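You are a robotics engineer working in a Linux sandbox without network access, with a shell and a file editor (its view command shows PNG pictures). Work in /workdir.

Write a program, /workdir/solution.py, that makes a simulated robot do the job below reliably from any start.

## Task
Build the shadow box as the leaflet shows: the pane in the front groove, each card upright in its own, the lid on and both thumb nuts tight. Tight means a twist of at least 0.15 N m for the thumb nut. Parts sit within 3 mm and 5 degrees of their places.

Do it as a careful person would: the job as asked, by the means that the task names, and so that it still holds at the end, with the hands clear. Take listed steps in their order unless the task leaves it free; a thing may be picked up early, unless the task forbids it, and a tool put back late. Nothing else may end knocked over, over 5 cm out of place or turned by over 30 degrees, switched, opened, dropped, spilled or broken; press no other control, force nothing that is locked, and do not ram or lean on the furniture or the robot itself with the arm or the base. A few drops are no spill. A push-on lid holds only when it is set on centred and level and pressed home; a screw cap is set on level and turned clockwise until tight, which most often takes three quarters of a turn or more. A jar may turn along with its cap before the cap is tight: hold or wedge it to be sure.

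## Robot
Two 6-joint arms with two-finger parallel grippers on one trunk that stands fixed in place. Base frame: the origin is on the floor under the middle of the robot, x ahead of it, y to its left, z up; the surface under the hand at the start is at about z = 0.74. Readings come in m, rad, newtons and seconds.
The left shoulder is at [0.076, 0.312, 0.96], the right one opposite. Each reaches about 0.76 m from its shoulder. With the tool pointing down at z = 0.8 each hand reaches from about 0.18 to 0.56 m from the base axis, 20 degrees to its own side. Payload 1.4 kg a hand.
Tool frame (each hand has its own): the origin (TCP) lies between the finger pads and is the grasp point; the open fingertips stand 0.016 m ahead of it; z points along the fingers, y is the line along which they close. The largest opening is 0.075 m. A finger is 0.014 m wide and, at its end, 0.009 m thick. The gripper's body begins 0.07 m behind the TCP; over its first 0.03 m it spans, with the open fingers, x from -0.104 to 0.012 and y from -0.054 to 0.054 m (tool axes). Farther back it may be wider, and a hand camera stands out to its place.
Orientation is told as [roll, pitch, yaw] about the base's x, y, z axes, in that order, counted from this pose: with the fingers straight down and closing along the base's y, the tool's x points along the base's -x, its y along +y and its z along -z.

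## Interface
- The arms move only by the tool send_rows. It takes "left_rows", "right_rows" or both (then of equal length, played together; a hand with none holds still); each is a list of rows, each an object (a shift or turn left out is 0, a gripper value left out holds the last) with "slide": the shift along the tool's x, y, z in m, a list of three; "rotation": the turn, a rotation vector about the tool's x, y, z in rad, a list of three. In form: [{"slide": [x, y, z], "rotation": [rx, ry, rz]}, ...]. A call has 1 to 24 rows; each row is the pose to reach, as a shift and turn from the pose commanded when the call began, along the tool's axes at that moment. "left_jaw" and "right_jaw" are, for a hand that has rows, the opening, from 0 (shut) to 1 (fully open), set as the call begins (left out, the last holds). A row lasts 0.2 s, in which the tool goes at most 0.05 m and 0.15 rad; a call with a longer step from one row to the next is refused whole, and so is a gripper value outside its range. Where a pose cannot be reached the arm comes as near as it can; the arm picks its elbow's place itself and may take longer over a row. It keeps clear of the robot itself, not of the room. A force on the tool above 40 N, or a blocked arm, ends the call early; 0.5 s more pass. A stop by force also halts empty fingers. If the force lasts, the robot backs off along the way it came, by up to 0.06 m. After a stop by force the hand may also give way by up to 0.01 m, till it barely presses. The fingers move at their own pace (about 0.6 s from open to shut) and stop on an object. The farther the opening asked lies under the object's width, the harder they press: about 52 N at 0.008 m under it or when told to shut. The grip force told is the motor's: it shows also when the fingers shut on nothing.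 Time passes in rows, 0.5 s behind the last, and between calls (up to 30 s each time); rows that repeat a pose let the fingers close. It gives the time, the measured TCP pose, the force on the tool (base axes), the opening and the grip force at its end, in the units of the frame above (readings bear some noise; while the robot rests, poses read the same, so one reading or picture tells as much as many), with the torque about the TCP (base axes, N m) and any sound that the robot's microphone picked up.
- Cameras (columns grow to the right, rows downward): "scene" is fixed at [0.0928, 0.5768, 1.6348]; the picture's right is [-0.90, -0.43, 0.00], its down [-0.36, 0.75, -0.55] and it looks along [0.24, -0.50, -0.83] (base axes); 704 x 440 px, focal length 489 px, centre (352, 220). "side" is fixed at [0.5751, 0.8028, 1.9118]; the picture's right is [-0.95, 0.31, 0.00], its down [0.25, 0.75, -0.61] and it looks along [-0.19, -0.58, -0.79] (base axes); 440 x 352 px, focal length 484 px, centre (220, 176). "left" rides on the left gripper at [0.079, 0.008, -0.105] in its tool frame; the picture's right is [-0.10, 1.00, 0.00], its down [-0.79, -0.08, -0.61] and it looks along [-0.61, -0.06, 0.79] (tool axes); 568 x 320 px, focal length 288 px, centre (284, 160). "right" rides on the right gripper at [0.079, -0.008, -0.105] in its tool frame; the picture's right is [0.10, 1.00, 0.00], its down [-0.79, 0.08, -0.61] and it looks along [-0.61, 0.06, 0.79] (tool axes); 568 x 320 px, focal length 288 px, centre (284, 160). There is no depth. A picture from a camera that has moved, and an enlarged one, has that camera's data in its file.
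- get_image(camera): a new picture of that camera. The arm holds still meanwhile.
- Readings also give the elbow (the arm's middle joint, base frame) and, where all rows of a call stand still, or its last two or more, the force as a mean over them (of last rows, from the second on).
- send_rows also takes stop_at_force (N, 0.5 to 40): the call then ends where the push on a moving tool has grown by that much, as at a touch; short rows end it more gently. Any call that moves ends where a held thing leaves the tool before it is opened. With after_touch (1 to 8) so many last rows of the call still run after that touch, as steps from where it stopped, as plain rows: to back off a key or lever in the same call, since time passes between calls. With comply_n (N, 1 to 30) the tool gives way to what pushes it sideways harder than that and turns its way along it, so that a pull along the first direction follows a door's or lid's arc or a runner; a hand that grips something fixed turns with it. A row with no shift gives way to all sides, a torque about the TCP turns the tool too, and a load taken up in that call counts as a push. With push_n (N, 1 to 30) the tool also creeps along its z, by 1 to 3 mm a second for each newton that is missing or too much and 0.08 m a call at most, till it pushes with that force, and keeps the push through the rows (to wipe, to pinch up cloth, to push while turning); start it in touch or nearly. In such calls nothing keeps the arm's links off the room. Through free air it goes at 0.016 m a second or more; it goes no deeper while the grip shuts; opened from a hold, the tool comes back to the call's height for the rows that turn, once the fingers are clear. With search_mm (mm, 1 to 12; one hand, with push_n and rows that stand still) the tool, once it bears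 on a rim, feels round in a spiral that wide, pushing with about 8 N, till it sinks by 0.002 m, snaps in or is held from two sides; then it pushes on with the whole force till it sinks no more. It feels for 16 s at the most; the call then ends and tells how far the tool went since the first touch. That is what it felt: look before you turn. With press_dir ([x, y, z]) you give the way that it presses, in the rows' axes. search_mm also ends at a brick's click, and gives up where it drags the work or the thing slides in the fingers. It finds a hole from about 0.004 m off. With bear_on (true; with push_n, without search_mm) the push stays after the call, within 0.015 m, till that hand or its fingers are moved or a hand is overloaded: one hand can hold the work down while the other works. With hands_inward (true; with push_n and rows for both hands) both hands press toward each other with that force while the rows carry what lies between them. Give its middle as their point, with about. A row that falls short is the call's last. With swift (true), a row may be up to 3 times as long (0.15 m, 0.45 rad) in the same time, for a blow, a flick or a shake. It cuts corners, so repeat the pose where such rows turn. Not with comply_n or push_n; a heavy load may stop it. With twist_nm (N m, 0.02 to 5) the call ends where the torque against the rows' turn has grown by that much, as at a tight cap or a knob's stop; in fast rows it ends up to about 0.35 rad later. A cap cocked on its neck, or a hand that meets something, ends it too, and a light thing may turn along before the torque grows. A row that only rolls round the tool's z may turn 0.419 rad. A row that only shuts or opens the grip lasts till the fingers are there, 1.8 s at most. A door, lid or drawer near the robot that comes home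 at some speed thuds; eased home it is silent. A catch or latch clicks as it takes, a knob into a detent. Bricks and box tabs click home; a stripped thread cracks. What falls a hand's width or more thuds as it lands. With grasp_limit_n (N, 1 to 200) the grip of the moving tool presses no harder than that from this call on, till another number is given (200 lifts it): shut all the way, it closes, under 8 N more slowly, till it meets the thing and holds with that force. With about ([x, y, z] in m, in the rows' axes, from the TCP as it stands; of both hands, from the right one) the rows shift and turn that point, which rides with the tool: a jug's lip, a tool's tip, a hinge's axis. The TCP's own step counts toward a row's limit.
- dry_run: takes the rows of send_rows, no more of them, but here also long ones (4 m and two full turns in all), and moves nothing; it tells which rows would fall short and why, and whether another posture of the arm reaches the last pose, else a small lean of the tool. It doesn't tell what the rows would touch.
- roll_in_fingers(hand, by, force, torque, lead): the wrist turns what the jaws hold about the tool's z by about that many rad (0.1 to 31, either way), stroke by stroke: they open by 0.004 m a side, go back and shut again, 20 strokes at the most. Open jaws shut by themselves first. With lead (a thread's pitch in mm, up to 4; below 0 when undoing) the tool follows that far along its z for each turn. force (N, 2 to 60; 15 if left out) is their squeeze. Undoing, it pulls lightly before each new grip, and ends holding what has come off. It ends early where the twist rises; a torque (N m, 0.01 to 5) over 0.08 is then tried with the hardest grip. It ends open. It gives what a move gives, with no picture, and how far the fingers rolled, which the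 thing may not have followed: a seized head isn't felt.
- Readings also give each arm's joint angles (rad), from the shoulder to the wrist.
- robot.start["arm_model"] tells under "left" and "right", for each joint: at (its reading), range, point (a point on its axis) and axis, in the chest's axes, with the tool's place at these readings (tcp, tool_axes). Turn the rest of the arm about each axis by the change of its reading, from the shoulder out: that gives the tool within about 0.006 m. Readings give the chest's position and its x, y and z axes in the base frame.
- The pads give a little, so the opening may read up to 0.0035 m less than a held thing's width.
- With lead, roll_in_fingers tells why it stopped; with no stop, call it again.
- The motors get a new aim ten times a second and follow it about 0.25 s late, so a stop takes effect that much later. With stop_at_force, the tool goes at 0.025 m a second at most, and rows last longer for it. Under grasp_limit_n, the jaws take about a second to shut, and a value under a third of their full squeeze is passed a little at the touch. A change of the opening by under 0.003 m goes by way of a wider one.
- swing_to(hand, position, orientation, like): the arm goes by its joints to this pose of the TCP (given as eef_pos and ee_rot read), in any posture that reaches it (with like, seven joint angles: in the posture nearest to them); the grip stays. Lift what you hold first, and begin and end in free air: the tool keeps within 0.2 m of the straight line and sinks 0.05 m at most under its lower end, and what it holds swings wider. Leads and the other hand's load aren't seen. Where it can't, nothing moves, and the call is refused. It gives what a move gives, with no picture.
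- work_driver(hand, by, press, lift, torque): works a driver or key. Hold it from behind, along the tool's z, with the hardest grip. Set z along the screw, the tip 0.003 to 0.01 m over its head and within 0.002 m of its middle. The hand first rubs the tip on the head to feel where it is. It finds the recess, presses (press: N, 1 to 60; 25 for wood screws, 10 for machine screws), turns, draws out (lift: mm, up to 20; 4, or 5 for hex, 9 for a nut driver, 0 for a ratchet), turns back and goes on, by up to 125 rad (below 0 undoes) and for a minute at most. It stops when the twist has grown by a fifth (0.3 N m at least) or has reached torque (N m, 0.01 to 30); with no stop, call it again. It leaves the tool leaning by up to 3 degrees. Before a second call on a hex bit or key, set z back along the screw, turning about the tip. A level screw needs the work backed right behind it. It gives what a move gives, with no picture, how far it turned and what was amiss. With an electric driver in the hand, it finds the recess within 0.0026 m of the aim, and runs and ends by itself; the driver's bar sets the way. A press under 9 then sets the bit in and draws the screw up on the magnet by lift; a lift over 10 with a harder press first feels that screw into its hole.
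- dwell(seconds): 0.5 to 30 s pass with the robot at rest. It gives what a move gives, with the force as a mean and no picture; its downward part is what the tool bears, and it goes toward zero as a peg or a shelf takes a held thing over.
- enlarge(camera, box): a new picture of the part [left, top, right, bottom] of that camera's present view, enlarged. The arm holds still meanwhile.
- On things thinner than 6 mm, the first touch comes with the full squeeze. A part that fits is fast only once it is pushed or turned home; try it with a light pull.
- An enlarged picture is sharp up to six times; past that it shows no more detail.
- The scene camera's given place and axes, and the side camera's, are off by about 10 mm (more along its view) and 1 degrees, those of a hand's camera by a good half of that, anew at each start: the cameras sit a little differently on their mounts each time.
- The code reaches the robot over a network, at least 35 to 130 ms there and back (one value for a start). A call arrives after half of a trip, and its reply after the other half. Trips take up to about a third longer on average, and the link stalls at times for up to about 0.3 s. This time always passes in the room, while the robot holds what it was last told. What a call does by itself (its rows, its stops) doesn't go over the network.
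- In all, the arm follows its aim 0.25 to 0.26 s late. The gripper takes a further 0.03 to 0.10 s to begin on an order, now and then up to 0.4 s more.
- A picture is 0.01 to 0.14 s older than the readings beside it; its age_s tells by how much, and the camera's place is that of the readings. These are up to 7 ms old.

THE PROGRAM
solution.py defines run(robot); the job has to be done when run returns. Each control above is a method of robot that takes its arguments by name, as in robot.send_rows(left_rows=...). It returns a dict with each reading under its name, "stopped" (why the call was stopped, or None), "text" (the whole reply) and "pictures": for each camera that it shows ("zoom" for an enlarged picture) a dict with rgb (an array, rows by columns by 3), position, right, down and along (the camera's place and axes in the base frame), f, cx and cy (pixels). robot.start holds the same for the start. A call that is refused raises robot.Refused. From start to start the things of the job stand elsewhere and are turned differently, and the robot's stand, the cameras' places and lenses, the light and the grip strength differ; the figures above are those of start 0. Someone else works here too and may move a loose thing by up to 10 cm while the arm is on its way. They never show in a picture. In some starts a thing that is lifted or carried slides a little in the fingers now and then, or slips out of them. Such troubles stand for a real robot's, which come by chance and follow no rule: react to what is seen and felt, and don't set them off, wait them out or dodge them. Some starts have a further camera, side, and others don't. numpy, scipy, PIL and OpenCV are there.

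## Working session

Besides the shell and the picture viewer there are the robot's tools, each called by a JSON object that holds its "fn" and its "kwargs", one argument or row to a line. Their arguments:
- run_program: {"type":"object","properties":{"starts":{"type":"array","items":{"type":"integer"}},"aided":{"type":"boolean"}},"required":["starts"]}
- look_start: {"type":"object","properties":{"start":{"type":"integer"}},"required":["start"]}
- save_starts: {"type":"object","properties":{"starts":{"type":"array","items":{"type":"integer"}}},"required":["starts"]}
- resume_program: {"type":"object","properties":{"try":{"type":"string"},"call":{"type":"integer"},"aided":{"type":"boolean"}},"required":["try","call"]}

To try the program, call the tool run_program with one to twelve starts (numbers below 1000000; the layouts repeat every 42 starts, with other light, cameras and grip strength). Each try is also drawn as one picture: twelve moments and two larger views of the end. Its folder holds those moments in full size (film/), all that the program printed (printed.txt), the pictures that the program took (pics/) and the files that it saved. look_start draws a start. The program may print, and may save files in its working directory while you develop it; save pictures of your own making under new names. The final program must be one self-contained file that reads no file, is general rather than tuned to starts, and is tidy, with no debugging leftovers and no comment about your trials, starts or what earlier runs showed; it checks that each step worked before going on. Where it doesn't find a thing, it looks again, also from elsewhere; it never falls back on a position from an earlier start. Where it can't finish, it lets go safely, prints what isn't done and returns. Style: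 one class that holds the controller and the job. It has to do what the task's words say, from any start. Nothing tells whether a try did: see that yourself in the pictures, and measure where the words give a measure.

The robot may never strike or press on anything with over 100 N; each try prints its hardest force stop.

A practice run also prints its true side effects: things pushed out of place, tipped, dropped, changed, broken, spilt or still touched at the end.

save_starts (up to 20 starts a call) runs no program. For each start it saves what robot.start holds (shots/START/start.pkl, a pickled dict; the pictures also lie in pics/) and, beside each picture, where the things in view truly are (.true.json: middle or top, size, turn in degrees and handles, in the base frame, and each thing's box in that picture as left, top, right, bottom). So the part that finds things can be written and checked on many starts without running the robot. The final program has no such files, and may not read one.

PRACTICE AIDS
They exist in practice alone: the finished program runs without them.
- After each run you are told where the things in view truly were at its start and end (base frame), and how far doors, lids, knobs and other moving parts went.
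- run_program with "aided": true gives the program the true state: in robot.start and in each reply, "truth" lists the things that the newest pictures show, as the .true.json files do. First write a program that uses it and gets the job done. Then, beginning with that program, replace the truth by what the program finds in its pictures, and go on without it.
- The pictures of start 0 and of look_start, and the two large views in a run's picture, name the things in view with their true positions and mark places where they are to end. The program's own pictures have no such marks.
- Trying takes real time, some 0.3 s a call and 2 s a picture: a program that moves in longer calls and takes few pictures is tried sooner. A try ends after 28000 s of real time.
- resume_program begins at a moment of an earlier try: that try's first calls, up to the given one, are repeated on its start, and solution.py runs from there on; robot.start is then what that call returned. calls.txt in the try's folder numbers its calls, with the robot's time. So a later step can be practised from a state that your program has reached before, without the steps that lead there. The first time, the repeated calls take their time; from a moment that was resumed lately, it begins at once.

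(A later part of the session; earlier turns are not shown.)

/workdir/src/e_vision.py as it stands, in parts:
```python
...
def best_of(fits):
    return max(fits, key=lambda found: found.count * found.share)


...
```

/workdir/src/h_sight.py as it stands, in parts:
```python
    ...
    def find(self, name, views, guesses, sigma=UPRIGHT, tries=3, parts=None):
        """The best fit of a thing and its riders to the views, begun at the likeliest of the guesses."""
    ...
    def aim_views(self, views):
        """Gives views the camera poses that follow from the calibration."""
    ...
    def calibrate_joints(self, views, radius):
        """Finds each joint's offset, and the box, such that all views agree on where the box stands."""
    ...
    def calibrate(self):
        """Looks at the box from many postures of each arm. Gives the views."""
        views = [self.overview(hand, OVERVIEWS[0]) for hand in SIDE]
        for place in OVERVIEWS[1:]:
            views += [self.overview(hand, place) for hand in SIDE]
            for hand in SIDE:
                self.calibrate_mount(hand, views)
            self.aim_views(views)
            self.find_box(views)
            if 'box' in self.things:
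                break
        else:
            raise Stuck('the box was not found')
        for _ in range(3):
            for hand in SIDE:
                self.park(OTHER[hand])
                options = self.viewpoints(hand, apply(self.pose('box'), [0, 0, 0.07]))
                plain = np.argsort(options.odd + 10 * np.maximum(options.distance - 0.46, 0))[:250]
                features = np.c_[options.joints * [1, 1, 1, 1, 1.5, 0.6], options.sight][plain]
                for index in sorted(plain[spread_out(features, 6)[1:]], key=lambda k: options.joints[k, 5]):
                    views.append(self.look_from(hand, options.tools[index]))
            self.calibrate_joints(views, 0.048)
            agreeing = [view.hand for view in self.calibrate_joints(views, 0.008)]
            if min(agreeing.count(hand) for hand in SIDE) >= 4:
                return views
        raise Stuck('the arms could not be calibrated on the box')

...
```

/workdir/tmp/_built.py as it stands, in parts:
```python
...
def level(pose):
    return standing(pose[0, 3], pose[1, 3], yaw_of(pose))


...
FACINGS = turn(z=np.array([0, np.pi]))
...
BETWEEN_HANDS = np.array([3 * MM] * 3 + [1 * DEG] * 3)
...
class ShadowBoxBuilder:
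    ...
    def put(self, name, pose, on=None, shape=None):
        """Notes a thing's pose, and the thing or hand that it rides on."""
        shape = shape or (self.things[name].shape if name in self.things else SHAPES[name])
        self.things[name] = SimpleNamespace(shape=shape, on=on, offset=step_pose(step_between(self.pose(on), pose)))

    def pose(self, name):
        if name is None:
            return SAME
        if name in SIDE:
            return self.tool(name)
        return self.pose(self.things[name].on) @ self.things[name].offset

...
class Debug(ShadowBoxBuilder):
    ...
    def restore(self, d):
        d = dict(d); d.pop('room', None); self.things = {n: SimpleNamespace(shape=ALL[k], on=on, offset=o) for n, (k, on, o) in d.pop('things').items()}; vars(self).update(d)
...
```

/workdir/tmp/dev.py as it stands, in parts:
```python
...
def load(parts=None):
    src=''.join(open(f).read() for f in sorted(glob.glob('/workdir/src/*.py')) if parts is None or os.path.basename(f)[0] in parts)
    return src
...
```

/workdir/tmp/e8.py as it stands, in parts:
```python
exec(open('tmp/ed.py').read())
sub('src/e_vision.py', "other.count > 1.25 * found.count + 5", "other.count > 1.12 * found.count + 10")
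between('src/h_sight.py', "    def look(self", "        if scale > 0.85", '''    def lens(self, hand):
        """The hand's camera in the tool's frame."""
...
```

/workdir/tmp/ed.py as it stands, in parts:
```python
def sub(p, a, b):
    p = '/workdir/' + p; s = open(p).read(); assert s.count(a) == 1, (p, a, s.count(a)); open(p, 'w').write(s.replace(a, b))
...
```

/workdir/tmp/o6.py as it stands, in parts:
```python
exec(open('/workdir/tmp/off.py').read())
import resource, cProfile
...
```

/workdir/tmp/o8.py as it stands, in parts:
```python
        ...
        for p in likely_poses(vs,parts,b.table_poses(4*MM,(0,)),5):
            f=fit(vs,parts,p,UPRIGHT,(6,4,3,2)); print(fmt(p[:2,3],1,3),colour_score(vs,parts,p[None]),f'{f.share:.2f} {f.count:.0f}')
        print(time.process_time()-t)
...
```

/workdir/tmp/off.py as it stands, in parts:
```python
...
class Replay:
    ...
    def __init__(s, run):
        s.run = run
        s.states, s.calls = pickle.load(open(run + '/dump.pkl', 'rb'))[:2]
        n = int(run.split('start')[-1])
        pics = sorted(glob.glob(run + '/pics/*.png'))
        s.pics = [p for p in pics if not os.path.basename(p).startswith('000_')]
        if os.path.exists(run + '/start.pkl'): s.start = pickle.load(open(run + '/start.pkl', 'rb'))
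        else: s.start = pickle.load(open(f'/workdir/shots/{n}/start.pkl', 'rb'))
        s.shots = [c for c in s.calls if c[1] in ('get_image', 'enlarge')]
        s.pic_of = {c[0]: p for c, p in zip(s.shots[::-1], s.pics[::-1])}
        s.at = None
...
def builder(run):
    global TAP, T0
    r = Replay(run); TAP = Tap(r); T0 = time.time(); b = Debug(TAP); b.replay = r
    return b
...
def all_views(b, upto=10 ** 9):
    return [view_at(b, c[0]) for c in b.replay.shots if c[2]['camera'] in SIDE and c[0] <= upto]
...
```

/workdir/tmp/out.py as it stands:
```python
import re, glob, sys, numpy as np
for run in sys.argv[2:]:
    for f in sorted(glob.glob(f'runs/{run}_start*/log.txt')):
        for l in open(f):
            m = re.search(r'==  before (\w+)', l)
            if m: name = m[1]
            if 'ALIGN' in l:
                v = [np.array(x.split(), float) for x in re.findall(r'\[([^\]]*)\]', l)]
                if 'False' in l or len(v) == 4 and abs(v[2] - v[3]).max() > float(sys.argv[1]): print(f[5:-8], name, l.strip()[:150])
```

```bash
cd /workdir && ls -d runs/027* && ls start0/pics && python - <<'E'
import json
for f in ['shots/0/pics/000_scene.true.json']:
    try:
        d=json.load(open(f))
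        for t in (d if isinstance(d,list) else d.get('things',d)): print(t)
    except Exception as e: print(e)
E
ls shots/0 shots/0/pics; python tmp/st.py 027; python tmp/out.py 2.5 027
```

```text
runs/027_start126
runs/027_start140
runs/027_start210
runs/027_start211
runs/027_start212
runs/027_start213
runs/027_start214
runs/027_start216
runs/027_start217
runs/027_start218
runs/027_start219
000_left.json
000_left.png
000_right.json
000_right.png
000_scene.json
000_scene.png
000_side.json
000_side.png
{'name': 'box frame', 'centre': [0.474, 0.015, 0.808], 'size': [0.178, 0.112, 0.136], 'yaw': 128.0, 'tilt': 0, 'foot_top_z': [0.74, 0.876], 'box': [271, 121, 337, 223]}
{'name': 'front pane', 'centre': [0.363, -0.227, 0.796], 'size': [0.14, 0.003, 0.1], 'yaw': -91.0, 'tilt': 0, 'foot_top_z': [0.746, 0.846], 'box': [379, 99, 404, 151]}
{'name': 'snow card', 'centre': [0.453, 0.22, 0.796], 'size': [0.14, 0.003, 0.1], 'yaw': -87.0, 'tilt': 0, 'foot_top_z': [0.746, 0.846], 'box': [250, 208, 284, 251]}
{'name': 'fir card', 'centre': [0.411, -0.227, 0.796], 'size': [0.14, 0.003, 0.1], 'yaw': -91.0, 'tilt': 0, 'foot_top_z': [0.746, 0.846], 'box': [361, 87, 387, 145]}
{'name': 'village card', 'centre': [0.405, 0.217, 0.796], 'size': [0.14, 0.003, 0.1], 'yaw': -87.0, 'tilt': 0, 'foot_top_z': [0.746, 0.846], 'box': [281, 216, 303, 246]}
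{'name': 'hill card', 'centre': [0.459, -0.228, 0.796], 'size': [0.14, 0.003, 0.1], 'yaw': -91.0, 'tilt': 0, 'foot_top_z': [0.746, 0.846], 'box': [343, 79, 370, 138]}
{'name': 'mountain card', 'centre': [0.501, 0.222, 0.796], 'size': [0.14, 0.003, 0.1], 'yaw': -87.0, 'tilt': 0, 'foot_top_z': [0.746, 0.846], 'box': [222, 200, 264, 255]}
{'name': 'sky card', 'centre': [0.507, -0.229, 0.796], 'size': [0.14, 0.003, 0.1], 'yaw': -91.0, 'tilt': 0, 'foot_top_z': [0.746, 0.846], 'box': [325, 66, 353, 132]}
{'name': 'backing card', 'centre': [0.549, 0.225, 0.796], 'size': [0.14, 0.003, 0.1], 'yaw': -87.0, 'tilt': 0, 'foot_top_z': [0.746, 0.846], 'box': [198, 193, 244, 264]}
{'name': 'frame lid', 'centre': [0.288, 0.184, 0.753], 'size': [0.178, 0.112, 0.026], 'yaw': -95.0, 'tilt': 0, 'foot_top_z': [0.74, 0.766], 'box': [313, 289, 370, 327]}
{'name': 'thumb nut', 'centre': [0.337, -0.088, 0.747], 'size': [0.026, 0.026, 0.014], 'yaw': 95.0, 'tilt': 0, 'foot_top_z': [0.74, 0.754], 'box': [373, 168, 384, 180]}
{'name': 'thumb nut', 'centre': [0.305, -0.281, 0.747], 'size': [0.026, 0.026, 0.014], 'yaw': -4.0, 'tilt': 0, 'foot_top_z': [0.74, 0.754], 'box': [416, 119, 426, 129]}
{'name': 'ribbon reel', 'centre': [0.335, 0.555, 0.749], 'size': [0.052, 0.052, 0.018], 'yaw': -80.0, 'tilt': 0, 'foot_top_z': [0.74, 0.758], 'box': [209, 425, 241, 440]}
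{'name': 'red mailer right inner wall', 'centre': [0.343, 0.685, 0.741], 'handles': [[0.343, 0.664, 0.741]], 'moves': 'turns', 'axis': [-1.0, 0.0, 0.0], 'pivot': [0.343, 0.712, 0.741], 'now': -0.0, 'shut_open': [90.0, 0.0]}
{'name': 'card holder', 'centre': [0.435, -0.228, 0.754], 'size': [0.09, 0.18, 0.028], 'yaw': -91.0, 'tilt': 0, 'foot_top_z': [0.74, 0.768], 'box': [332, 97, 405, 148]}
{'name': 'red mailer right wall top', 'centre': [0.343, 0.715, 0.741], 'moves': 'turns', 'axis': [-1.0, 0.0, 0.0], 'pivot': [0.343, 0.717, 0.741], 'now': -0.0, 'shut_open': [90.0, 0.0]}
shots/0:
pics
start.pkl

shots/0/pics:
000_left.json
000_left.png
000_left.true.json
000_right.json
000_right.png
000_right.true.json
000_scene.json
000_scene.png
000_scene.true.json
000_side.json
000_side.png
000_side.true.json
027 backing   n  47 fail  0 rms [ 1.1 27.9  0.7] max [ 4.3 87.3  1.6] held share [0.56 0.61 0.71] far box [0.5  0.58 0.73]
027 sky       n  46 fail  0 rms [ 0.9 17.7  0.8] max [ 3.6 60.5  2.2] held share [0.39 0.42 0.56] far box [0.56 0.68 0.76]
027 mountain  n  45 fail  0 rms [ 1.  12.2  0.7] max [ 3.8 37.9  2.1] held share [0.44 0.47 0.57] far box [0.42 0.48 0.64]
027 hill      n  45 fail  0 rms [0.7 3.8 0.5] max [ 2.1 13.5  1.2] held share [0.46 0.49 0.55] far box [0.46 0.56 0.71]
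027 village   n  45 fail  0 rms [1.4 3.2 0.5] max [ 8.7 12.4  1.4] held share [0.4  0.43 0.5 ] far box [0.51 0.58 0.68]
027 fir       n  45 fail  0 rms [ 1.  11.9  0.4] max [ 4.2 36.7  1.3] held share [0.36 0.42 0.51] far box [0.37 0.51 0.7 ]
027 snow      n  44 fail  0 rms [ 1.2 17.8  0.7] max [ 7.2 60.   1.6] held share [0.39 0.46 0.52] far box [0.54 0.57 0.68]
027 pane      n  49 fail  0 rms [ 1.1 23.5  1.1] max [ 5.1 82.8  3.3] held share [0.42 0.46 0.52] far box [0.35 0.39 0.73]
027 lid       n  41 fail  0 rms [1.5 2.6 0.9] max [ 5.3 11.5  2.3] held share [0.41 0.46 0.59] far box [0.35 0.4  0.56]
027 nut       n 109 fail  0 rms [29.8 46.5  0.5] max [153.  164.6   1.3] held share [0.48 0.52 0.65] far box [0.41 0.47 0.64]
027_start126 second 493   898s   ALIGN True [2.9 5.8 37.7][-0.4 0.8 0.3] mid believed [3.0 5.8 37.7] true [5.6 6.5 37.0] tilt 1
027_start126 second 506   929s   ALIGN True [-0.3 0.3 9.1][-1.0 1.1 -0.4] mid believed [-0.2 0.4 9.1] true [2.6 1.2 9.0] tilt 1
027_start126 second 520   947s   ALIGN True [1.9 -0.1 12.1][0.0 -0.0 0.2] mid believed [1.9 -0.1 12.1] true [4.4 0.5 12.0] tilt 1
027_start140 lid 334   544s   ALIGN True [-0.6 -0.0 19.7][0.2 0.1 0.0] mid believed [-0.6 -0.0 19.7] true [0.6 2.8 22.0] tilt 0
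027_start212 pane 315   517s   ALIGN True [-0.6 -0.3 86.7][-0.4 0.2 0.2] mid believed [-0.5 0.1 86.7] true [-0.3 -0.0 90.0] tilt 1
027_start213 backing 101   184s   ALIGN True [-1.7 -0.0 133.1][0.7 -0.1 -1.1] mid believed [-1.8 -0.6 133.1] true [2.0 86.0 134.0] tilt 1
027_start213 backing 108   190s   ALIGN True [5.1 -1.3 102.1][0.1 -3.2 0.0] mid believed [2.3 -1.3 102.1] true [-2.0 86.0 102.0] tilt 3
027_start213 backing 114   194s   ALIGN True [-0.8 -0.5 104.1][0.3 0.2 -0.1] mid believed [-0.6 -0.8 104.1] true [1.0 85.0 105.0] tilt 0
027_start213 backing 117   197s   ALIGN True [-1.0 0.5 87.7][0.3 0.8 -0.3] mid believed [-0.3 0.2 87.7] true [0.0 84.0 88.0] tilt 0
027_start213 backing 120   200s   ALIGN True [-0.1 0.1 56.5][-0.1 -0.0 -0.1] mid believed [-0.1 0.2 56.5] true [0.0 84.0 56.0] tilt 0
027_start213 sky 137   235s   ALIGN True [2.1 1.0 131.1][0.6 -0.6 0.7] mid believed [1.6 0.5 131.1] true [-2.0 -60.0 131.0] tilt 1
027_start213 sky 140   239s   ALIGN True [1.4 -0.2 104.9][0.2 -0.3 0.4] mid believed [1.2 -0.3 104.9] true [-1.0 -60.0 105.0] tilt 0
027_start213 sky 143   242s   ALIGN True [0.3 -0.2 90.1][0.1 -0.0 0.2] mid believed [0.3 -0.4 90.1] true [0.0 -60.0 90.0] tilt 0
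027_start213 sky 146   245s   ALIGN True [0.5 0.2 55.8][0.2 -0.1 -0.1] mid believed [0.5 0.0 55.8] true [0.0 -60.0 55.0] tilt 0
027_start213 mountain 163   276s   ALIGN True [0.0 -0.4 131.9][0.6 -1.3 -0.3] mid believed [-1.1 -0.9 131.9] true [2.0 37.0 132.0] tilt 1
027_start213 mountain 169   282s   ALIGN True [-2.1 -0.6 102.7][0.2 0.4 0.0] mid believed [-1.8 -0.8 102.7] true [2.0 37.0 103.0] tilt 0
027_start213 mountain 174   287s   ALIGN True [-1.0 -0.3 105.0][-0.0 0.3 0.2] mid believed [-0.8 -0.2 105.0] true [1.0 36.0 106.0] tilt 0
027_start213 mountain 177   291s   ALIGN True [-0.4 0.3 88.2][-0.2 0.4 -0.3] mid believed [-0.1 0.5 88.2] true [0.0 36.0 89.0] tilt 0
027_start213 mountain 180   295s   ALIGN True [1.2 0.1 57.6][-0.2 -0.1 -0.1] mid believed [1.1 0.4 57.5] true [-1.0 36.0 58.0] tilt 0
027_start213 hill 197   326s   ALIGN True [1.7 0.8 131.2][0.3 -0.7 0.5] mid believed [1.1 0.5 131.2] true [-1.0 -13.0 131.0] tilt 1
027_start213 hill 201   331s   ALIGN True [0.4 0.5 104.7][0.3 -0.1 0.2] mid believed [0.3 0.2 104.7] true [-1.0 -13.0 104.0] tilt 1
027_start213 hill 204   334s   ALIGN True [0.3 -0.7 88.6][-0.1 -0.0 -0.1] mid believed [0.2 -0.6 88.6] true [0.0 -12.0 88.0] tilt 0
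027_start213 hill 207   339s   ALIGN True [0.1 -0.5 57.8][-0.1 0.2 -0.0] mid believed [0.2 -0.4 57.8] true [0.0 -13.0 57.0] tilt 0
027_start213 village 225   371s   ALIGN True [-2.4 -1.1 138.6][0.2 -1.5 -0.5] mid believed [-3.7 -1.3 138.6] true [5.0 -9.0 140.0] tilt 2
027_start213 village 231   378s   ALIGN True [-0.5 -0.1 104.9][0.6 0.0 0.1] mid believed [-0.4 -0.5 104.9] true [1.0 -10.0 106.0] tilt 1
027_start213 village 234   382s   ALIGN True [-0.6 0.2 86.9][0.0 0.1 0.3] mid believed [-0.6 0.2 86.9] true [1.0 -12.0 88.0] tilt 0
027_start213 village 237   387s   ALIGN True [-0.5 0.4 56.0][-0.0 0.2 0.1] mid believed [-0.3 0.4 56.0] true [1.0 -12.0 56.0] tilt 0
027_start213 fir 255   421s   ALIGN True [1.2 0.1 131.1][0.2 -0.5 0.8] mid believed [0.8 -0.1 131.1] true [-2.0 36.0 131.0] tilt 1
027_start213 fir 262   429s   ALIGN True [-2.4 -0.8 106.3][-0.2 0.1 -0.4] mid believed [-2.2 -0.7 106.3] true [2.0 36.0 107.0] tilt 0
027_start213 fir 265   433s   ALIGN True [-0.0 1.0 104.1][0.2 -0.1 -0.4] mid believed [-0.1 0.9 104.1] true [-1.0 34.0 104.0] tilt 0
027_start213 fir 268   438s   ALIGN True [-1.0 -0.3 91.1][-0.2 0.1 -0.3] mid believed [-0.9 -0.1 91.1] true [0.0 36.0 91.0] tilt 0
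027_start213 fir 271   443s   ALIGN True [-0.8 -0.4 55.9][0.1 0.1 -0.2] mid believed [-0.7 -0.5 55.9] true [0.0 36.0 56.0] tilt 0
027_start213 snow 289   474s   ALIGN True [-2.6 0.5 137.4][0.3 -0.8 -0.6] mid believed [-3.2 0.2 137.4] true [4.0 -59.0 137.0] tilt 1
027_start213 snow 294   480s   ALIGN True [0.4 -0.5 104.4][0.3 -0.1 -0.1] mid believed [0.3 -0.7 104.4] true [1.0 -58.0 104.0] tilt 0
027_start213 snow 297   483s   ALIGN True [-0.1 0.5 86.8][0.3 0.2 -0.1] mid believed [0.0 0.3 86.8] true [1.0 -59.0 86.0] tilt 0
027_start213 snow 300   487s   ALIGN True [0.1 -0.0 55.3][-0.0 0.0 0.2] mid believed [0.2 0.0 55.3] true [1.0 -60.0 55.0] tilt 0
027_start213 pane 317   519s   ALIGN True [2.7 1.2 133.6][0.9 -0.7 1.0] mid believed [2.1 0.4 133.6] true [-3.0 83.0 133.0] tilt 1
027_start213 pane 323   528s   ALIGN True [0.1 1.2 104.4][0.1 -0.1 0.1] mid believed [0.0 1.1 104.4] true [-1.0 82.0 104.0] tilt 0
027_start213 pane 326   533s   ALIGN True [-0.8 0.3 90.7][0.1 0.2 -0.0] mid believed [-0.7 0.3 90.7] true [0.0 83.0 90.0] tilt 0
027_start213 pane 329   539s   ALIGN True [-1.0 0.3 55.8][0.1 0.3 -0.2] mid believed [-0.8 0.2 55.7] true [0.0 83.0 55.0] tilt 0
027_start213 lid 346   571s   ALIGN True [1.5 -2.6 42.5][0.4 0.2 -0.0] mid believed [1.5 -2.7 42.5] true [-2.0 3.0 43.0] tilt 0
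027_start213 lid 350   575s   ALIGN True [-0.7 3.6 22.0][-0.2 0.3 -0.5] mid believed [-0.7 3.6 22.0] true [0.0 0.0 22.0] tilt 0
027_start213 lid 353   580s   ALIGN True [-0.7 -1.7 20.3][-0.1 0.1 -0.3] mid believed [-0.7 -1.7 20.3] true [0.0 2.0 21.0] tilt 0
027_start213 lid 360   587s   ALIGN True [1.2 4.0 21.1][-0.6 -0.6 0.4] mid believed [1.1 4.1 21.1] true [0.0 1.0 20.0] tilt 0
027_start213 lid 365   593s   ALIGN True [-1.3 -5.4 20.7][0.4 0.6 -0.3] mid believed [-1.2 -5.5 20.7] true [1.0 6.0 20.0] tilt 1
027_start213 lid 369   599s   ALIGN True [1.5 0.1 20.5][0.4 -0.2 -0.0] mid believed [1.4 -0.0 20.5] true [-2.0 0.0 20.0] tilt 0
027_start213 lid 378   615s   ALIGN True [-3.4 -2.6 45.9][0.2 0.5 0.4] mid believed [-3.3 -2.7 45.9] true [2.0 3.0 46.0] tilt 1
027_start213 lid 385   622s   ALIGN True [0.9 0.8 16.7][1.0 0.1 0.1] mid believed [0.9 0.6 16.7] true [-2.0 0.0 17.0] tilt 1
027_start213 first 411   666s   ALIGN True [1.3 1.0 40.0][-1.7 -1.9 -0.9] mid believed [1.1 1.2 40.0] true [-151.9 -56.3 40.0] tilt 0
027_start213 first 415   673s   ALIGN True [-1.3 1.2 12.7][0.9 0.5 -0.0] mid believed [-1.3 1.1 12.7] true [-149.7 -56.6 13.0] tilt 2
027_start213 first 420   679s   ALIGN True [-0.1 0.7 12.9][0.3 0.6 0.1] mid believed [-0.0 0.7 12.9] true [-150.9 -56.0 13.0] tilt 2
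027_start213 first 423   683s   ALIGN True [-1.0 0.1 6.2][-0.5 -0.4 0.3] mid believed [-1.1 0.1 6.2] true [-150.0 -55.7 6.0] tilt 0
027_start213 second 556   973s   ALIGN True [2.6 -1.0 42.2][-0.5 0.5 -0.9] mid believed [2.7 -0.9 42.2] true [25.6 156.9 41.0] tilt 1
027_start213 second 560   978s   ALIGN True [-0.7 1.1 12.7][0.3 0.2 -0.1] mid believed [-0.7 1.0 12.7] true [29.4 155.3 12.0] tilt 1
027_start213 second 563   982s   ALIGN True [-0.9 0.6 9.7][-0.0 0.7 -0.0] mid believed [-0.8 0.6 9.7] true [29.4 155.3 9.0] tilt 0
027_start213 second 566  1002s   ALIGN True [-1.5 0.2 9.6][-0.3 1.3 -0.7] mid believed [-1.4 0.3 9.6] true [29.6 156.2 9.0] tilt 1
027_start213 second 573  1012s   ALIGN True [4.2 -4.4 32.3][0.4 1.5 0.4] mid believed [4.4 -4.4 32.3] true [24.2 160.2 32.0] tilt 1
027_start213 second 580  1020s   ALIGN True [1.5 0.1 10.9][0.1 -0.3 0.1] mid believed [1.5 0.0 10.9] true [27.6 156.6 11.0] tilt 1
027_start213 second 583  1023s   ALIGN True [1.0 0.2 12.8][0.3 -0.4 0.0] mid believed [1.0 0.1 12.8] true [27.6 156.6 13.0] tilt 1
027_start213 second 586  1026s   ALIGN True [0.6 0.3 8.6][-0.0 -0.3 0.1] mid believed [0.5 0.3 8.6] true [27.4 155.6 9.0] tilt 1
027_start213 second 589  1046s   ALIGN True [0.7 -1.1 5.7][0.4 0.4 0.7] mid believed [0.7 -1.2 5.7] true [27.8 157.6 6.0] tilt 0
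027_start214 pane 307   523s   ALIGN True [-0.3 -0.5 56.2][-0.8 0.6 -0.4] mid believed [0.2 0.2 56.2] true [0.3 1.0 59.0] tilt 0
027_start216 sky 130   218s   ALIGN True [0.2 -1.9 88.8][-0.2 -0.2 0.1] mid believed [0.1 -1.8 88.8] true [-0.5 0.8 91.0] tilt 0
027_start216 pane 308   515s   ALIGN True [-2.2 -3.3 135.7][-0.2 -0.0 1.2] mid believed [-2.2 -3.1 135.7] true [0.9 -3.6 136.0] tilt 0
027_start218 pane 302   504s   ALIGN True [0.0 0.3 56.7][-0.0 0.3 -0.1] mid believed [0.3 0.3 56.7] true [0.3 -0.0 60.0] tilt 0
```

View /workdir/runs/027_start212/film.png

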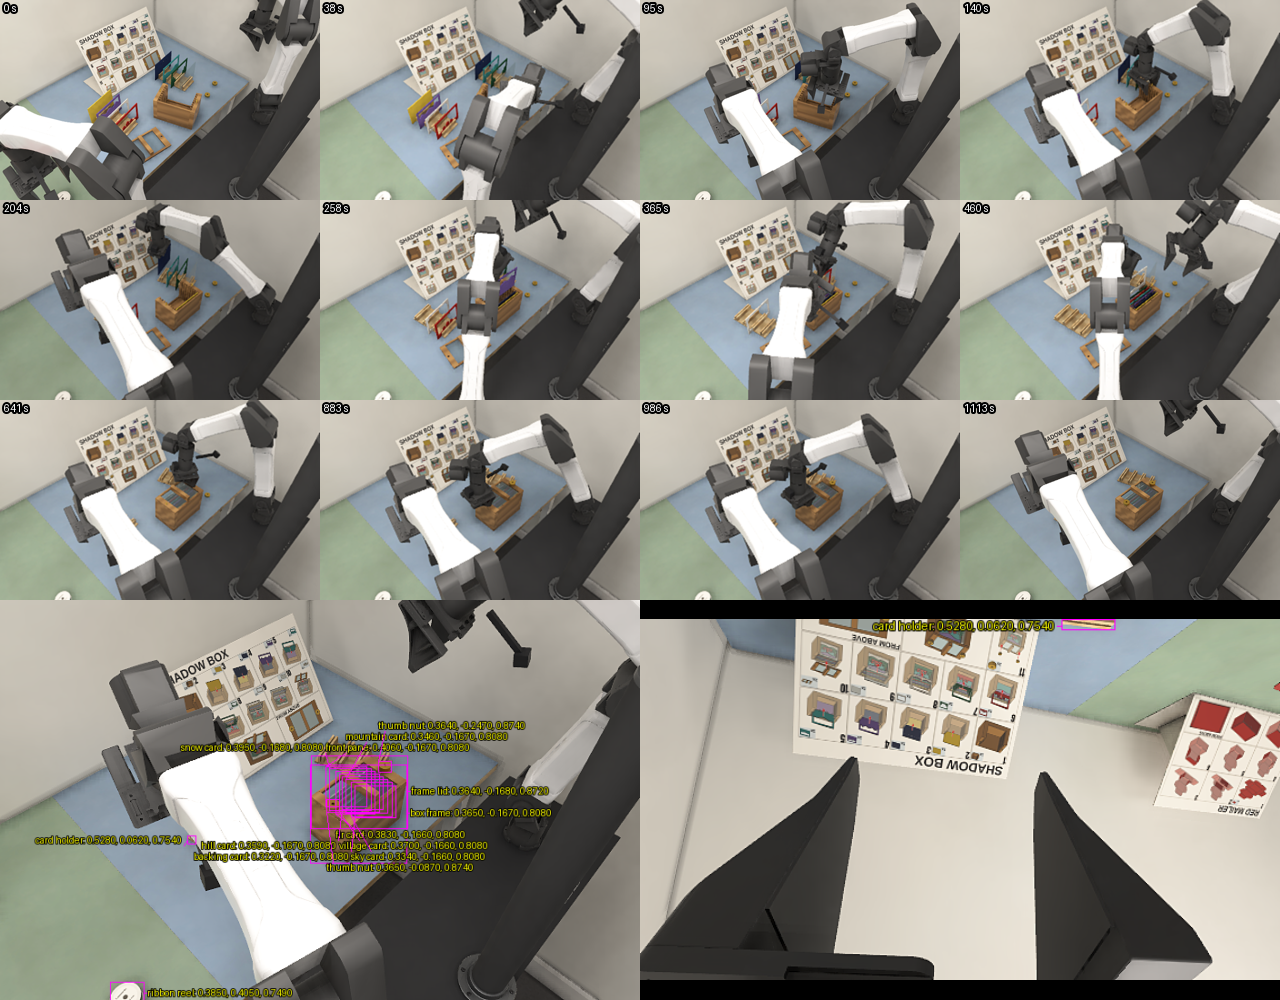

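```bash
cd /workdir && head -60 runs/027_start213/log.txt | cut -c1-190; ls keep | head -30; ls tmp | head -100
```

```text
 44    55s cal 12 of 14 [-0.6 0.7 -0.1 0.1 -0.0 -4.9] [-0.8 -0.0 0.1 -0.6 -3.1 -1.9]
 44    55s cal 13 of 14 [-0.5 0.8 -0.1 0.1 0.1 -4.7] [-0.9 -0.1 0.1 -0.6 -3.2 -2.0]
 44    55s   find village holder 4 share 0.41 n 1651  10.3s
 44    55s   SEEK village holder True
 44    55s   find pane holder 4 share 0.46 n 794  7.1s
 44    55s   SEEK pane holder True
 44    55s   find lid 4 share 0.49 n 597  2.0s
 44    55s   SEEK lid True
 44    55s   find first nut 14 share 0.44 n 288  2.5s
 44    55s   SEEK first nut True
 44    55s   find second nut 14 share 0.58 n 152  3.1s
 44    55s   SEEK second nut True
 45    55s box [0.559 -0.137 0.740] 173 err [2.8 4.9 2.0] 0.5 tilt 0 ['studs']
 45    55s village holder [0.513 0.092 0.740] -86 err [0.6 4.6 0.0] 0.1 tilt 0 ['village', 'snow', 'mountain', 'backing']
 45    55s pane holder [0.484 -0.360 0.740] -105 err [2.5 3.4 0.4] 0.5 tilt 0 ['pane', 'fir', 'hill', 'sky']
 45    55s lid [0.338 0.092 0.743] 90 err [-0.4 3.3 3.1] 0.9 tilt 0 []
 45    55s first nut [0.374 -0.174 0.739] -2 err [1.9 2.8 -0.8] 87.4 tilt 0 []
 45    55s second nut [0.351 -0.289 0.739] -0 err [2.2 3.8 -0.5] 79.8 tilt 0 []
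 45    55s leaflet [0.724 -0.125 0.740] -93 err [-78.8 5.3 -98.0] 0.0 tilt 0 []
 45    55s wall -0.5400000000000001
 45    55s ==  survey real 369s cpu 63s
 45    55s ==  before backing real 369s cpu 63s
 45    55s SHOVE village holder [-0.4 -5.5 0.0][0.0 0.0 25.0]
 45    55s GRASP village holder left [-0 -72 102] tilt -0
 46    90s     travel l [0.441 0.088 0.897] left [0.8 -0.7 -1.3] room 0.24 free 38 w 34.2
 47    90s   find village holder [47] share 0.77 n 815 [0.6 -1.5 -1.3][-0.4 0.3 -0.2] 0.6s
 48    92s     slide l [0.0 -1.6 -33.1] left [-0.3 -1.1 2.0][0.1 -0.1 0.6] F [0.6 -0.3 1.0] w 34.2
 49    93s     slide l [-1.0 -0.4 -25.9] left [1.0 -0.0 1.0][0.2 -0.1 0.2] F [0.0 -0.6 1.1] w 34.2
 50    95s   grasped True w 1.5
 51    96s     slide l [0.0 0.0 0.0] left [-0.1 0.2 -0.8][-0.1 -0.1 0.0] F [-2.6 1.8 0.2] w 1.5
 52    98s     slide l [3.3 -30.5 0.7] left [0.1 -0.6 0.3][0.0 0.4 -0.8] F [-2.8 2.9 0.2] w 1.5
 53    99s     slide l [0.0 0.0 0.0] left [0.3 -0.8 0.0][0.0 0.1 -0.2] F [-3.4 3.4 0.7] w 1.5
 55   102s     slide l [0.0 0.0 57.5] left [0.1 -0.0 0.2][0.2 0.4 -0.0] F [-4.7 3.4 -1.1] w 33.4
 56   102s   find village holder [56] share 0.68 n 727 [-1.1 -0.6 -1.6][-0.7 0.5 -0.5] 0.4s
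 56   102s   shoved, off [1.5 1.0 -1.6][-0.7 0.5 -1.5] err [-0.1 2.5 -1.6] 0.6 tilt 0
 56   102s SHOVE box [122.6 -21.3 0.0][0.0 0.0 -22.5]
 57   109s     travel l [0.306 0.243 1.294] left [-0.5 1.0 -0.2] room 0.14 free 100 w 74.9
 57   109s GRASP box right [77 3 110] tilt -10
 59   116s     travel r [0.482 -0.130 0.905] left [2.1 -1.0 -1.6] room 0.29 free 23 w 49.8
 60   116s   find box [60] share 0.66 n 368 [0.7 -0.0 1.9][-0.5 -0.0 0.1] 0.2s
 61   117s     slide r [1.3 -2.0 -30.7] left [0.1 -0.7 -0.6][0.2 -0.1 -0.3] F [2.6 1.5 0.1] w 49.8
 62   118s     slide r [0.7 -0.3 -23.5] left [-0.4 -1.3 1.1][0.0 -0.0 -0.3] F [-3.4 -2.1 -0.1] w 49.8
 63   120s   grasped True w 24.4
 64   121s     slide r [0.0 0.0 12.0] left [-1.6 -4.3 -6.3][1.3 -0.1 -0.2] F [-2.0 -1.5 -10.6] w 24.4
 65   125s     slide r [-105.2 66.5 3.6] left [3.0 -0.8 -4.8][0.9 0.7 0.4] F [5.6 3.0 -8.6] w 24.4
 66   126s     slide r [-1.1 -3.8 4.2] left [1.1 -2.8 -3.9][1.2 0.4 0.5] F [4.9 3.0 -9.1] w 24.4
 67   126s     slide r [1.6 -3.0 3.6] left [0.5 -2.6 -2.8][1.3 0.3 0.3] F [1.2 -0.1 -10.1] w 24.4
 68   127s     slide r [1.8 -2.2 2.6] left [-0.4 -4.0 -2.5][1.4 -0.1 0.2] F [-0.8 -0.3 -10.8] w 24.4
 69   128s     slide r [3.5 -2.0 2.4] left [-1.1 -3.5 -1.9][1.4 -0.1 -0.2] F [1.2 1.1 -10.6] w 24.4
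 70   129s     slide r [0.0 0.0 -12.0] left [-0.4 -1.3 7.2][-0.6 -0.3 -0.2] F [-3.7 3.2 3.1] w 24.4
 72   132s     slide r [0.0 0.0 60.0] left [0.3 4.1 -0.1][-1.0 -0.1 0.0] F [-0.1 0.1 -1.3] w 50.7
 73   132s   find box [73] share 0.70 n 463 [2.2 -1.8 2.0][-0.6 -0.4 0.3] 0.2s
 73   132s   shoved, off [8.5 2.1 2.0][-0.6 -0.4 0.1] err [1.6 3.7 4.0] 0.1 tilt 0
 73   132s SHOVE box [53.4 10.5 0.0][0.0 0.0 29.9]
 73   132s GRASP box right [77 0 110] tilt -0
 74   137s     travel r [0.365 -0.060 0.907] left [-3.1 0.8 -3.4] room 0.30 free 21 w 50.7
 75   137s   find box [75] share 0.73 n 469 [1.0 0.6 0.1][0.2 -0.2 0.2] 0.2s
 76   139s     slide r [-3.9 0.7 -34.1] left [-0.3 2.8 3.7][-1.1 0.1 -0.2] F [-0.3 0.3 0.6] w 50.7
 77   139s     slide r [-2.3 1.7 -3.7] left [-0.3 1.5 1.8][-0.6 -0.0 -0.3] F [-1.2 -1.5 -0.4] w 50.7
 78   141s     slide r [-1.2 1.0 -25.8] left [-0.0 1.2 1.5][-0.6 0.0 -0.2] F [0.2 0.8 1.6] w 50.7
026_start126
026_start130
026_start132
026_start138
026_start140
026_start169
026_start171
026_start173
026_start175
026_start176
026_start177
026_start184
_built.py
a.png
b.png
ba.py
base.py
box0.png
box1.png
box2.png
box3.png
box4.png
box5.png
cal19.pkl
cal2.pkl
cal6.pkl
cal9.pkl
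cald.pkl
cases_019_start0.pkl
cases_019_start1.pkl
cases_019_start11.pkl
cases_019_start16.pkl
cases_019_start3.pkl
cases_019_start8.pkl
d1.py
d2.py
debug.py
dev.py
dims.py
e1.py
e2.py
e3.py
e4.py
e5.py
e6.py
e7.py
e8.py
ed.py
f279_lid.jpg
f301_box.jpg
f320_box.jpg
f321_box.jpg
f344_box.jpg
f345_box.jpg
f348_box.jpg
f349_box.jpg
f352_box.jpg
f353_box.jpg
f356_box.jpg
f357_box.jpg
fing.pkl
fing.py
hol0.png
hol1.png
hol2.png
j1.py
j2.py
j3.py
k1.py
k1.txt
k2.py
k2.txt
k3.py
k4.py
k5.py
kall.sh
key.sh
kin.pkl
kin.py
kin0.py
ksim.py
l1.py
l1.txt
l2.txt
leaf.png
lid0.png
lid1.png
lid2.png
lid3.png
m0.png
m1.png
m_dry.py
m_leaf.py
m_step.py
main.py
mem.py
mont.py
nb.py
o1.py
o1.txt
o2.py
o2.txt
o3.py
o4.py
o5.py
o6.py
o7.py
o8.py
o9.py
off.py
out.py
p1.py
```

View /workdir/runs/027_start213/film.png

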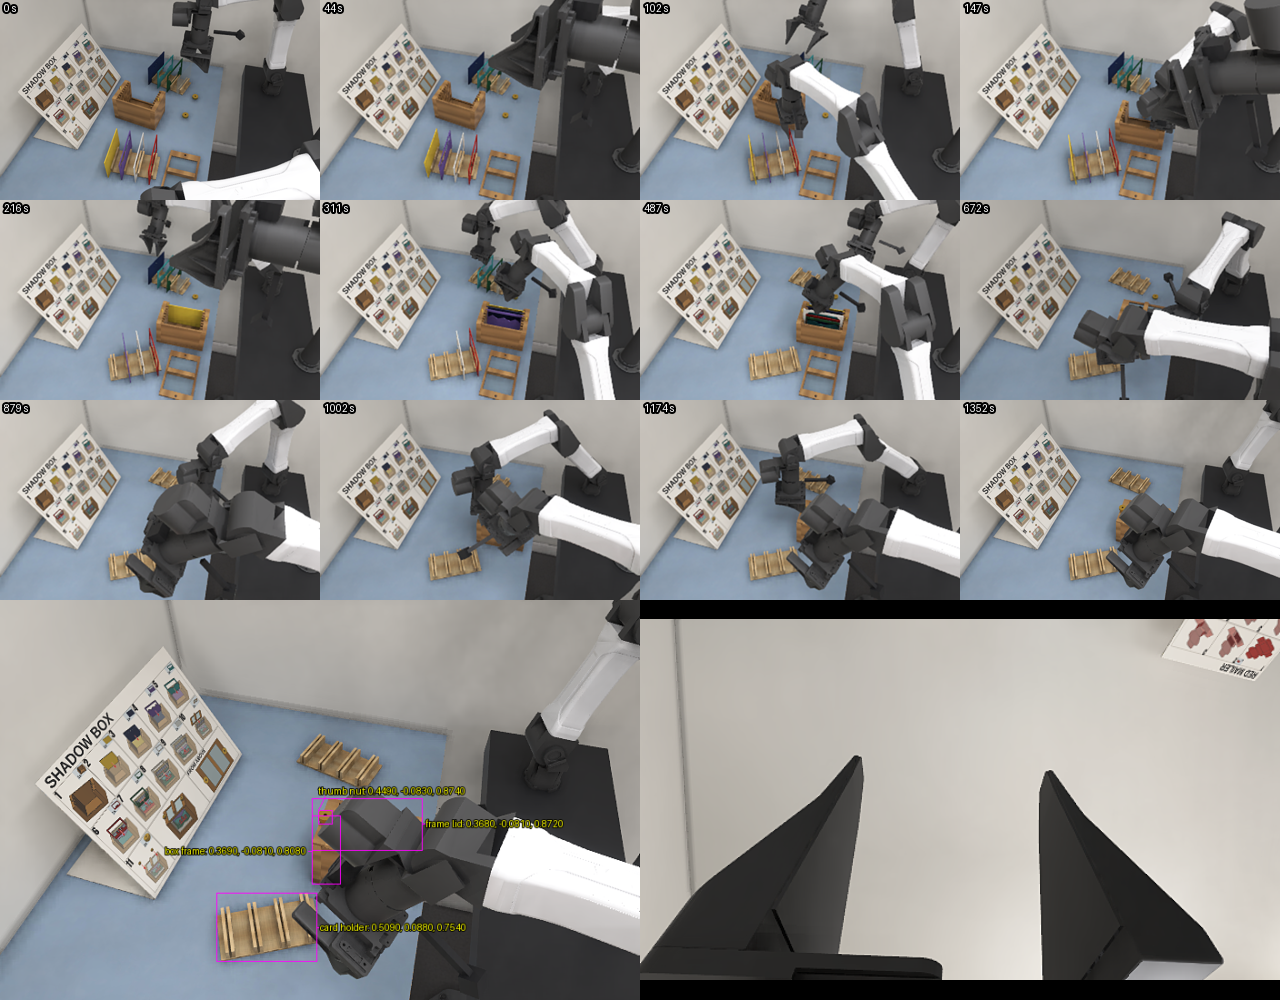

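```bash
cd /workdir && for d in runs/027_start*; do n=$(basename $d); mkdir -p keep/$n; cp -r $d/pics keep/$n/p; done; du -sh keep; df -h . | tail -1; ls runs/026_start130 | grep -v '^f[0-9]'; ls runs/026_start130/pics | wc -l; ls runs/027_start213/pics | wc -l; ls keep/026_start130
cat > tmp/judge.py <<'E'
"""judge.py RUN... : end state from the newest truth of each thing (aided runs)"""
import sys, glob, pickle, numpy as np, re
from types import SimpleNamespace
ORDER = ['backing card', 'sky card', 'mountain card', 'hill card', 'village card', 'fir card', 'snow card', 'front pane']
for run in sys.argv[1:]:
    for d in sorted(glob.glob(f'runs/{run}_start*')):
        try: calls = pickle.load(open(d + '/dump.pkl', 'rb'))[1]
        except Exception as e: print(d, 'no dump'); continue
        best = None
        for c in calls:
            t = {x['name']: x for x in c[3].get('truth', [])}
            if 'box frame' in t and 'backing card' in t and abs(t['backing card']['centre'][2] - .808) < .003: best = t
        if not best: print(d, 'no backing'); continue
        b = best['box frame']; y = np.radians(b['yaw']); ey = np.array([-np.sin(y), np.cos(y)])
        print(d[5:], [round(1e3 * float((np.array(best[n]['centre'][:2]) - b['centre'][:2]) @ ey)) for n in ORDER if n in best], open(d + '/printed.txt').read().strip()[:100])
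E
python tmp/judge.py 022 023 024 025 026 027
```

```text
964M	keep
/dev/vda        252G  6.0G   76G   8% /
calls.txt
dump.pkl
film
film.png
log.txt
pics
printed.txt
solution.py
start.pkl
386
438
p
022_start11 [42, 30, 18, 6, -7, -18, -31, -42] 
023_start42 [42, 29, 17, 6, -6, -19, -31, -43] Stopped: the box was not found again. Not done: lid, first nut, second nut.
023_start44 [42, 30, 18, 5, -5, -18, 207, -172] Stopped: the right arm is blocked on its way. Not done: snow, pane, lid, first nut, second nut.
023_start46 [43, 30, 19, 6, -5, -17, -30, -42] Stopped: the left arm is blocked on its way. Not done: second nut.
023_start47 [41, 30, 19, 6, -6, -18, -29, -41] 
023_start48 [42, 30, 17, 5, -7, -18, -30, -43] Stopped: the lid does not go into its place. Not done: lid, first nut, second nut.
023_start49 [42, 30, 18, 6, -6, -18, -30, -42] 
023_start51 [42, 29, 17, 5, -7, -19, -30, -42] 
023_start52 [42, 30, 17, 6, -7, -19, -30, -43] Stopped: the right arm is blocked on its way. Not done: lid, first nut, second nut.
023_start54 [42, 30, 18, 6, -6, -18, -30, -42] Stopped: the second nut or its place is out of reach. Not done: second nut.
023_start55 [42, 29, 18, 6, -6, -18, -30, -43] Stopped: the first nut is not on its stud. Not done: first nut, second nut.
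runs/023_start56 no backing
023_start57 [43, -322, -240, -280, -145, -237, -193, -194] Stopped: the sky or its place is out of reach. Not done: sky, mountain, hill, village, fir, snow, pa
024_start101 [42, 30, 18, 5, -6, -18, -30, -42] Stopped: the pane does not sit in its groove. Not done: pane, lid, first nut, second nut.
024_start84 [43, 30, 18, 6, -6, -17, -29, -42] Stopped: the box was not found again. Not done: first nut, second nut.
024_start86 [42, 30, 18, 5, -6, -19, -30, -42] Stopped: the box was not found again. Not done: lid, first nut, second nut.
024_start88 [43, 30, 18, 7, -6, -17, -30, -41] Stopped: the box was not found again. Not done: first nut, second nut.
024_start90 [41, 29, 17, 6, -7, -19, -30, 129] Stopped: the box was not found again. Not done: pane, lid, first nut, second nut.
024_start94 [42, 30, 19, 6, -5, -17, -29, -42] Stopped: the box was not found again. Not done: first nut, second nut.
024_start96 [43, 30, 18, 6, -6, -18, -30, -42] Stopped: the box was not found again. Not done: lid, first nut, second nut.
024_start97 [42, 30, 19, 6, -5, -17, -30, -42] Stopped: the box was not found again. Not done: lid, first nut, second nut.
024_start98 [42, 31, 19, 6, -6, -17, -30, -42] Stopped: the second nut does not go into its place. Not done: second nut.
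024_start99 [42, 30, 18, 6, 42, 115, 66, 73] Stopped: the village has fallen. Not done: village, fir, snow, pane, lid, first nut, second nut.
025_start126 [41, 29, 17, 5, -6, -19, -30, -42] Stopped: the first nut does not go into its place. Not done: first nut, second nut.
025_start128 [43, 30, 18, 6, -6, -18, -30, -42] 
025_start130 [42, 31, 19, 6, -6, -18, -29, -22] Stopped: the pane does not go into its place. Not done: pane, lid, first nut, second nut.
025_start132 [43, 30, 18, 6, -5, -18, -30, 196] Stopped: the box was not found again. Not done: pane, lid, first nut, second nut.
025_start136 [43, 30, 19, 6, -5, -18, -30, -42] 
025_start138 [41, 29, 17, 6, -6, -18, -29, -42] Stopped: the second nut does not go into its place. Not done: second nut.
025_start139 [42, 30, 18, 7, -5, -18, -29, -42] 
025_start140 [43, 31, 18, 7, -6, -17, -29, 234] Stopped: the box was not found again. Not done: pane, lid, first nut, second nut.
025_start141 [42, 30, 19, 7, -6, -18, -30, -42] 
025_start143 [42, 30, 18, 6, -6, -18, -30, -42] 
025_start144 [42, 30, 17, 6, -6, -18, -31, -42] 
025_start145 [42, 30, 19, 6, -6, -18, -30, -42] 
026_start126 [41, 29, 17, 5, -7, -19, -31, -43] Stopped: row 12 steps farther than a row can; nothing moved. Not done: second nut.
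026_start130 [42, 30, 18, 6, -6, -18, -30, -42] 
026_start132 [42, 29, 18, 6, -7, -17, -30, -42] 
026_start138 [42, 30, 19, 6, -6, -18, -30, -42] 
runs/026_start140 no dump
026_start169 [42, 30, 18, 6, -6, -18, -31, -43] 
026_start171 [42, 30, 18, 6, -6, -18, -30, -249] Stopped: the pane has fallen. Not done: pane, lid, first nut, second nut.
026_start173 [42, 30, 17, 5, -7, -18, -30, -42] 
026_start175 [41, 30, 18, 6, -7, -19, -31, -42] 
026_start176 [41, 30, 18, 6, -7, -18, -30, -42] 
026_start177 [43, 29, 18, 6, -6, -18, -30, -41] Stopped: the first nut was not found again. Not done: first nut, second nut.
026_start184 [42, 30, 18, 7, -6, -17, -29, -41] 
027_start126 [42, 29, 18, 6, -6, -18, -30, -42] 
027_start140 [43, 30, 17, 6, -7, -18, -30, -41] 
027_start210 [42, 30, 18, 6, -6, -18, -30, -42] 
027_start211 [42, 30, 18, 6, -6, -17, -30, -43] 
027_start212 [43, 31, 19, 6, -5, -18, -30, -41] 
027_start213 [-42, -30, -18, -6, 6, 18, 30, 42] 
027_start214 [42, 30, 17, 5, -7, -18, -30, -42] 
027_start216 [42, 30, 17, 6, -7, -18, -30, -42] 
027_start217 [42, 30, 18, 7, -6, -18, -29, -41] 
027_start218 [41, 30, 18, 6, -6, -18, -30, -42] 
027_start219 [43, 30, 19, 6, -6, -18, -30, -42] 
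```

```bash
cd /workdir && rm -rf keep && cat > tmp/fc.py <<'E'
exec(open('/workdir/tmp/off.py').read())
for run in sorted(glob.glob('/workdir/runs/02[567]_start*')):
    if not os.path.exists(run + '/dump.pkl') or len(glob.glob(run + '/pics/*.png')) < 20: continue
    b = builder(run); first = min(b.replay.states)
    views = all_views(b, first)
    b.restore(b.replay.states[first]); b.aim_views(views)
    t = time.process_time()
    fits = [ShadowBoxBuilder.find(b, 'box', views, [b.pose('box') @ f], BETWEEN_HANDS) for f in FACINGS]
    for n in list(b.things):
        if n not in ('box', 'studs'): del b.things[n]
    fits2 = [ShadowBoxBuilder.find(b, 'box', views, [b.pose('box') @ f], BETWEEN_HANDS) for f in FACINGS]
    print(run[-12:], len(views), [f'{f.share:.2f} {f.count:.0f}' for f in fits], [f'{f.share:.2f} {f.count:.0f}' for f in fits2], f'ratio {fits2[0].count / fits2[1].count:.2f} {fits2[0].share / fits2[1].share:.2f}  {time.process_time() - t:.1f}s', flush=True)
E
timeout 560 python tmp/fc.py
```

```text
026_start126 14 ['0.65 5347', '0.50 4184'] ['0.65 5347', '0.50 4184'] ratio 1.28 1.30  10.8s
026_start130 14 ['0.61 5201', '0.48 4223'] ['0.61 5201', '0.48 4223'] ratio 1.23 1.29  10.7s
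026_start132 14 ['0.59 5068', '0.49 4211'] ['0.59 5068', '0.49 4211'] ratio 1.20 1.21  8.7s
026_start138 14 ['0.57 5141', '0.47 4261'] ['0.57 5142', '0.47 4260'] ratio 1.21 1.21  9.9s
026_start169 14 ['0.62 5207', '0.48 4219'] ['0.61 5205', '0.48 4211'] ratio 1.24 1.28  11.5s
026_start171 14 ['0.69 5564', '0.57 4677'] ['0.69 5564', '0.57 4677'] ratio 1.19 1.20  13.9s
026_start173 14 ['0.60 5207', '0.54 4470'] ['0.60 5207', '0.54 4470'] ratio 1.16 1.11  13.1s
026_start175 14 ['0.57 4940', '0.46 4163'] ['0.57 4940', '0.46 4163'] ratio 1.19 1.23  14.4s
026_start176 14 ['0.55 4736', '0.39 3563'] ['0.55 4731', '0.39 3543'] ratio 1.34 1.42  13.0s
026_start177 14 ['0.60 5254', '0.49 4504'] ['0.60 5254', '0.49 4504'] ratio 1.17 1.22  13.7s
026_start184 14 ['0.58 5206', '0.49 4419'] ['0.58 5206', '0.49 4419'] ratio 1.18 1.17  14.4s
027_start126 14 ['0.64 5271', '0.50 4170'] ['0.64 5271', '0.50 4170'] ratio 1.26 1.29  13.4s
027_start140 14 ['0.64 5607', '0.55 4632'] ['0.64 5607', '0.55 4632'] ratio 1.21 1.17  13.3s
027_start210 14 ['0.64 5283', '0.51 4277'] ['0.64 5269', '0.51 4268'] ratio 1.23 1.25  12.8s
027_start211 14 ['0.62 5253', '0.50 4360'] ['0.62 5253', '0.50 4360'] ratio 1.20 1.24  12.1s
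027_start212 14 ['0.58 4861', '0.45 4043'] ['0.58 4863', '0.45 4041'] ratio 1.20 1.29  13.2s
027_start213 14 ['0.57 4806', '0.68 5733'] ['0.57 4806', '0.68 5733'] ratio 0.84 0.84  12.9s
027_start214 14 ['0.61 5061', '0.45 3986'] ['0.61 5061', '0.45 3986'] ratio 1.27 1.34  14.1s
027_start216 14 ['0.56 4931', '0.46 4014'] ['0.56 4931', '0.46 4014'] ratio 1.23 1.23  15.2s
027_start217 14 ['0.60 5172', '0.49 4352'] ['0.60 5172', '0.49 4352'] ratio 1.19 1.23  14.8s
027_start218 14 ['0.59 5079', '0.42 3836'] ['0.59 5076', '0.42 3826'] ratio 1.33 1.40  15.3s
027_start219 14 ['0.66 5827', '0.53 4867'] ['0.66 5827', '0.53 4867'] ratio 1.20 1.26  14.4s
```

```bash
cd /workdir && cat tmp/ed.py && python - <<'E'
exec(open('tmp/ed.py').read())
sub('src/h_sight.py', """            self.calibrate_joints(views, 0.048)
""", """            self.calibrate_joints(views, 0.048)
            either_way = [self.find('box', views, [pose], BETWEEN_HANDS) for pose in self.pose('box') @ FACINGS]
            self.put('box', level(best_of(either_way).pose))
""")
E
python -c "
from PIL import Image
print(Image.open('/workdir/tmp/leaf.png').size)"; ls -t tmp/*.png | head
```

```text
def sub(p, a, b):
    p = '/workdir/' + p; s = open(p).read(); assert s.count(a) == 1, (p, a, s.count(a)); open(p, 'w').write(s.replace(a, b))
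def between(p, a, b, new):
    p = '/workdir/' + p; s = open(p).read(); i = s.index(a); j = s.index(b, i); open(p, 'w').write(s[:i] + new + s[j:])
(1680, 1200)
tmp/a.png
tmp/b.png
tmp/hol2.png
tmp/hol1.png
tmp/hol0.png
tmp/lid3.png
tmp/lid2.png
tmp/lid1.png
tmp/lid0.png
tmp/box5.png
```

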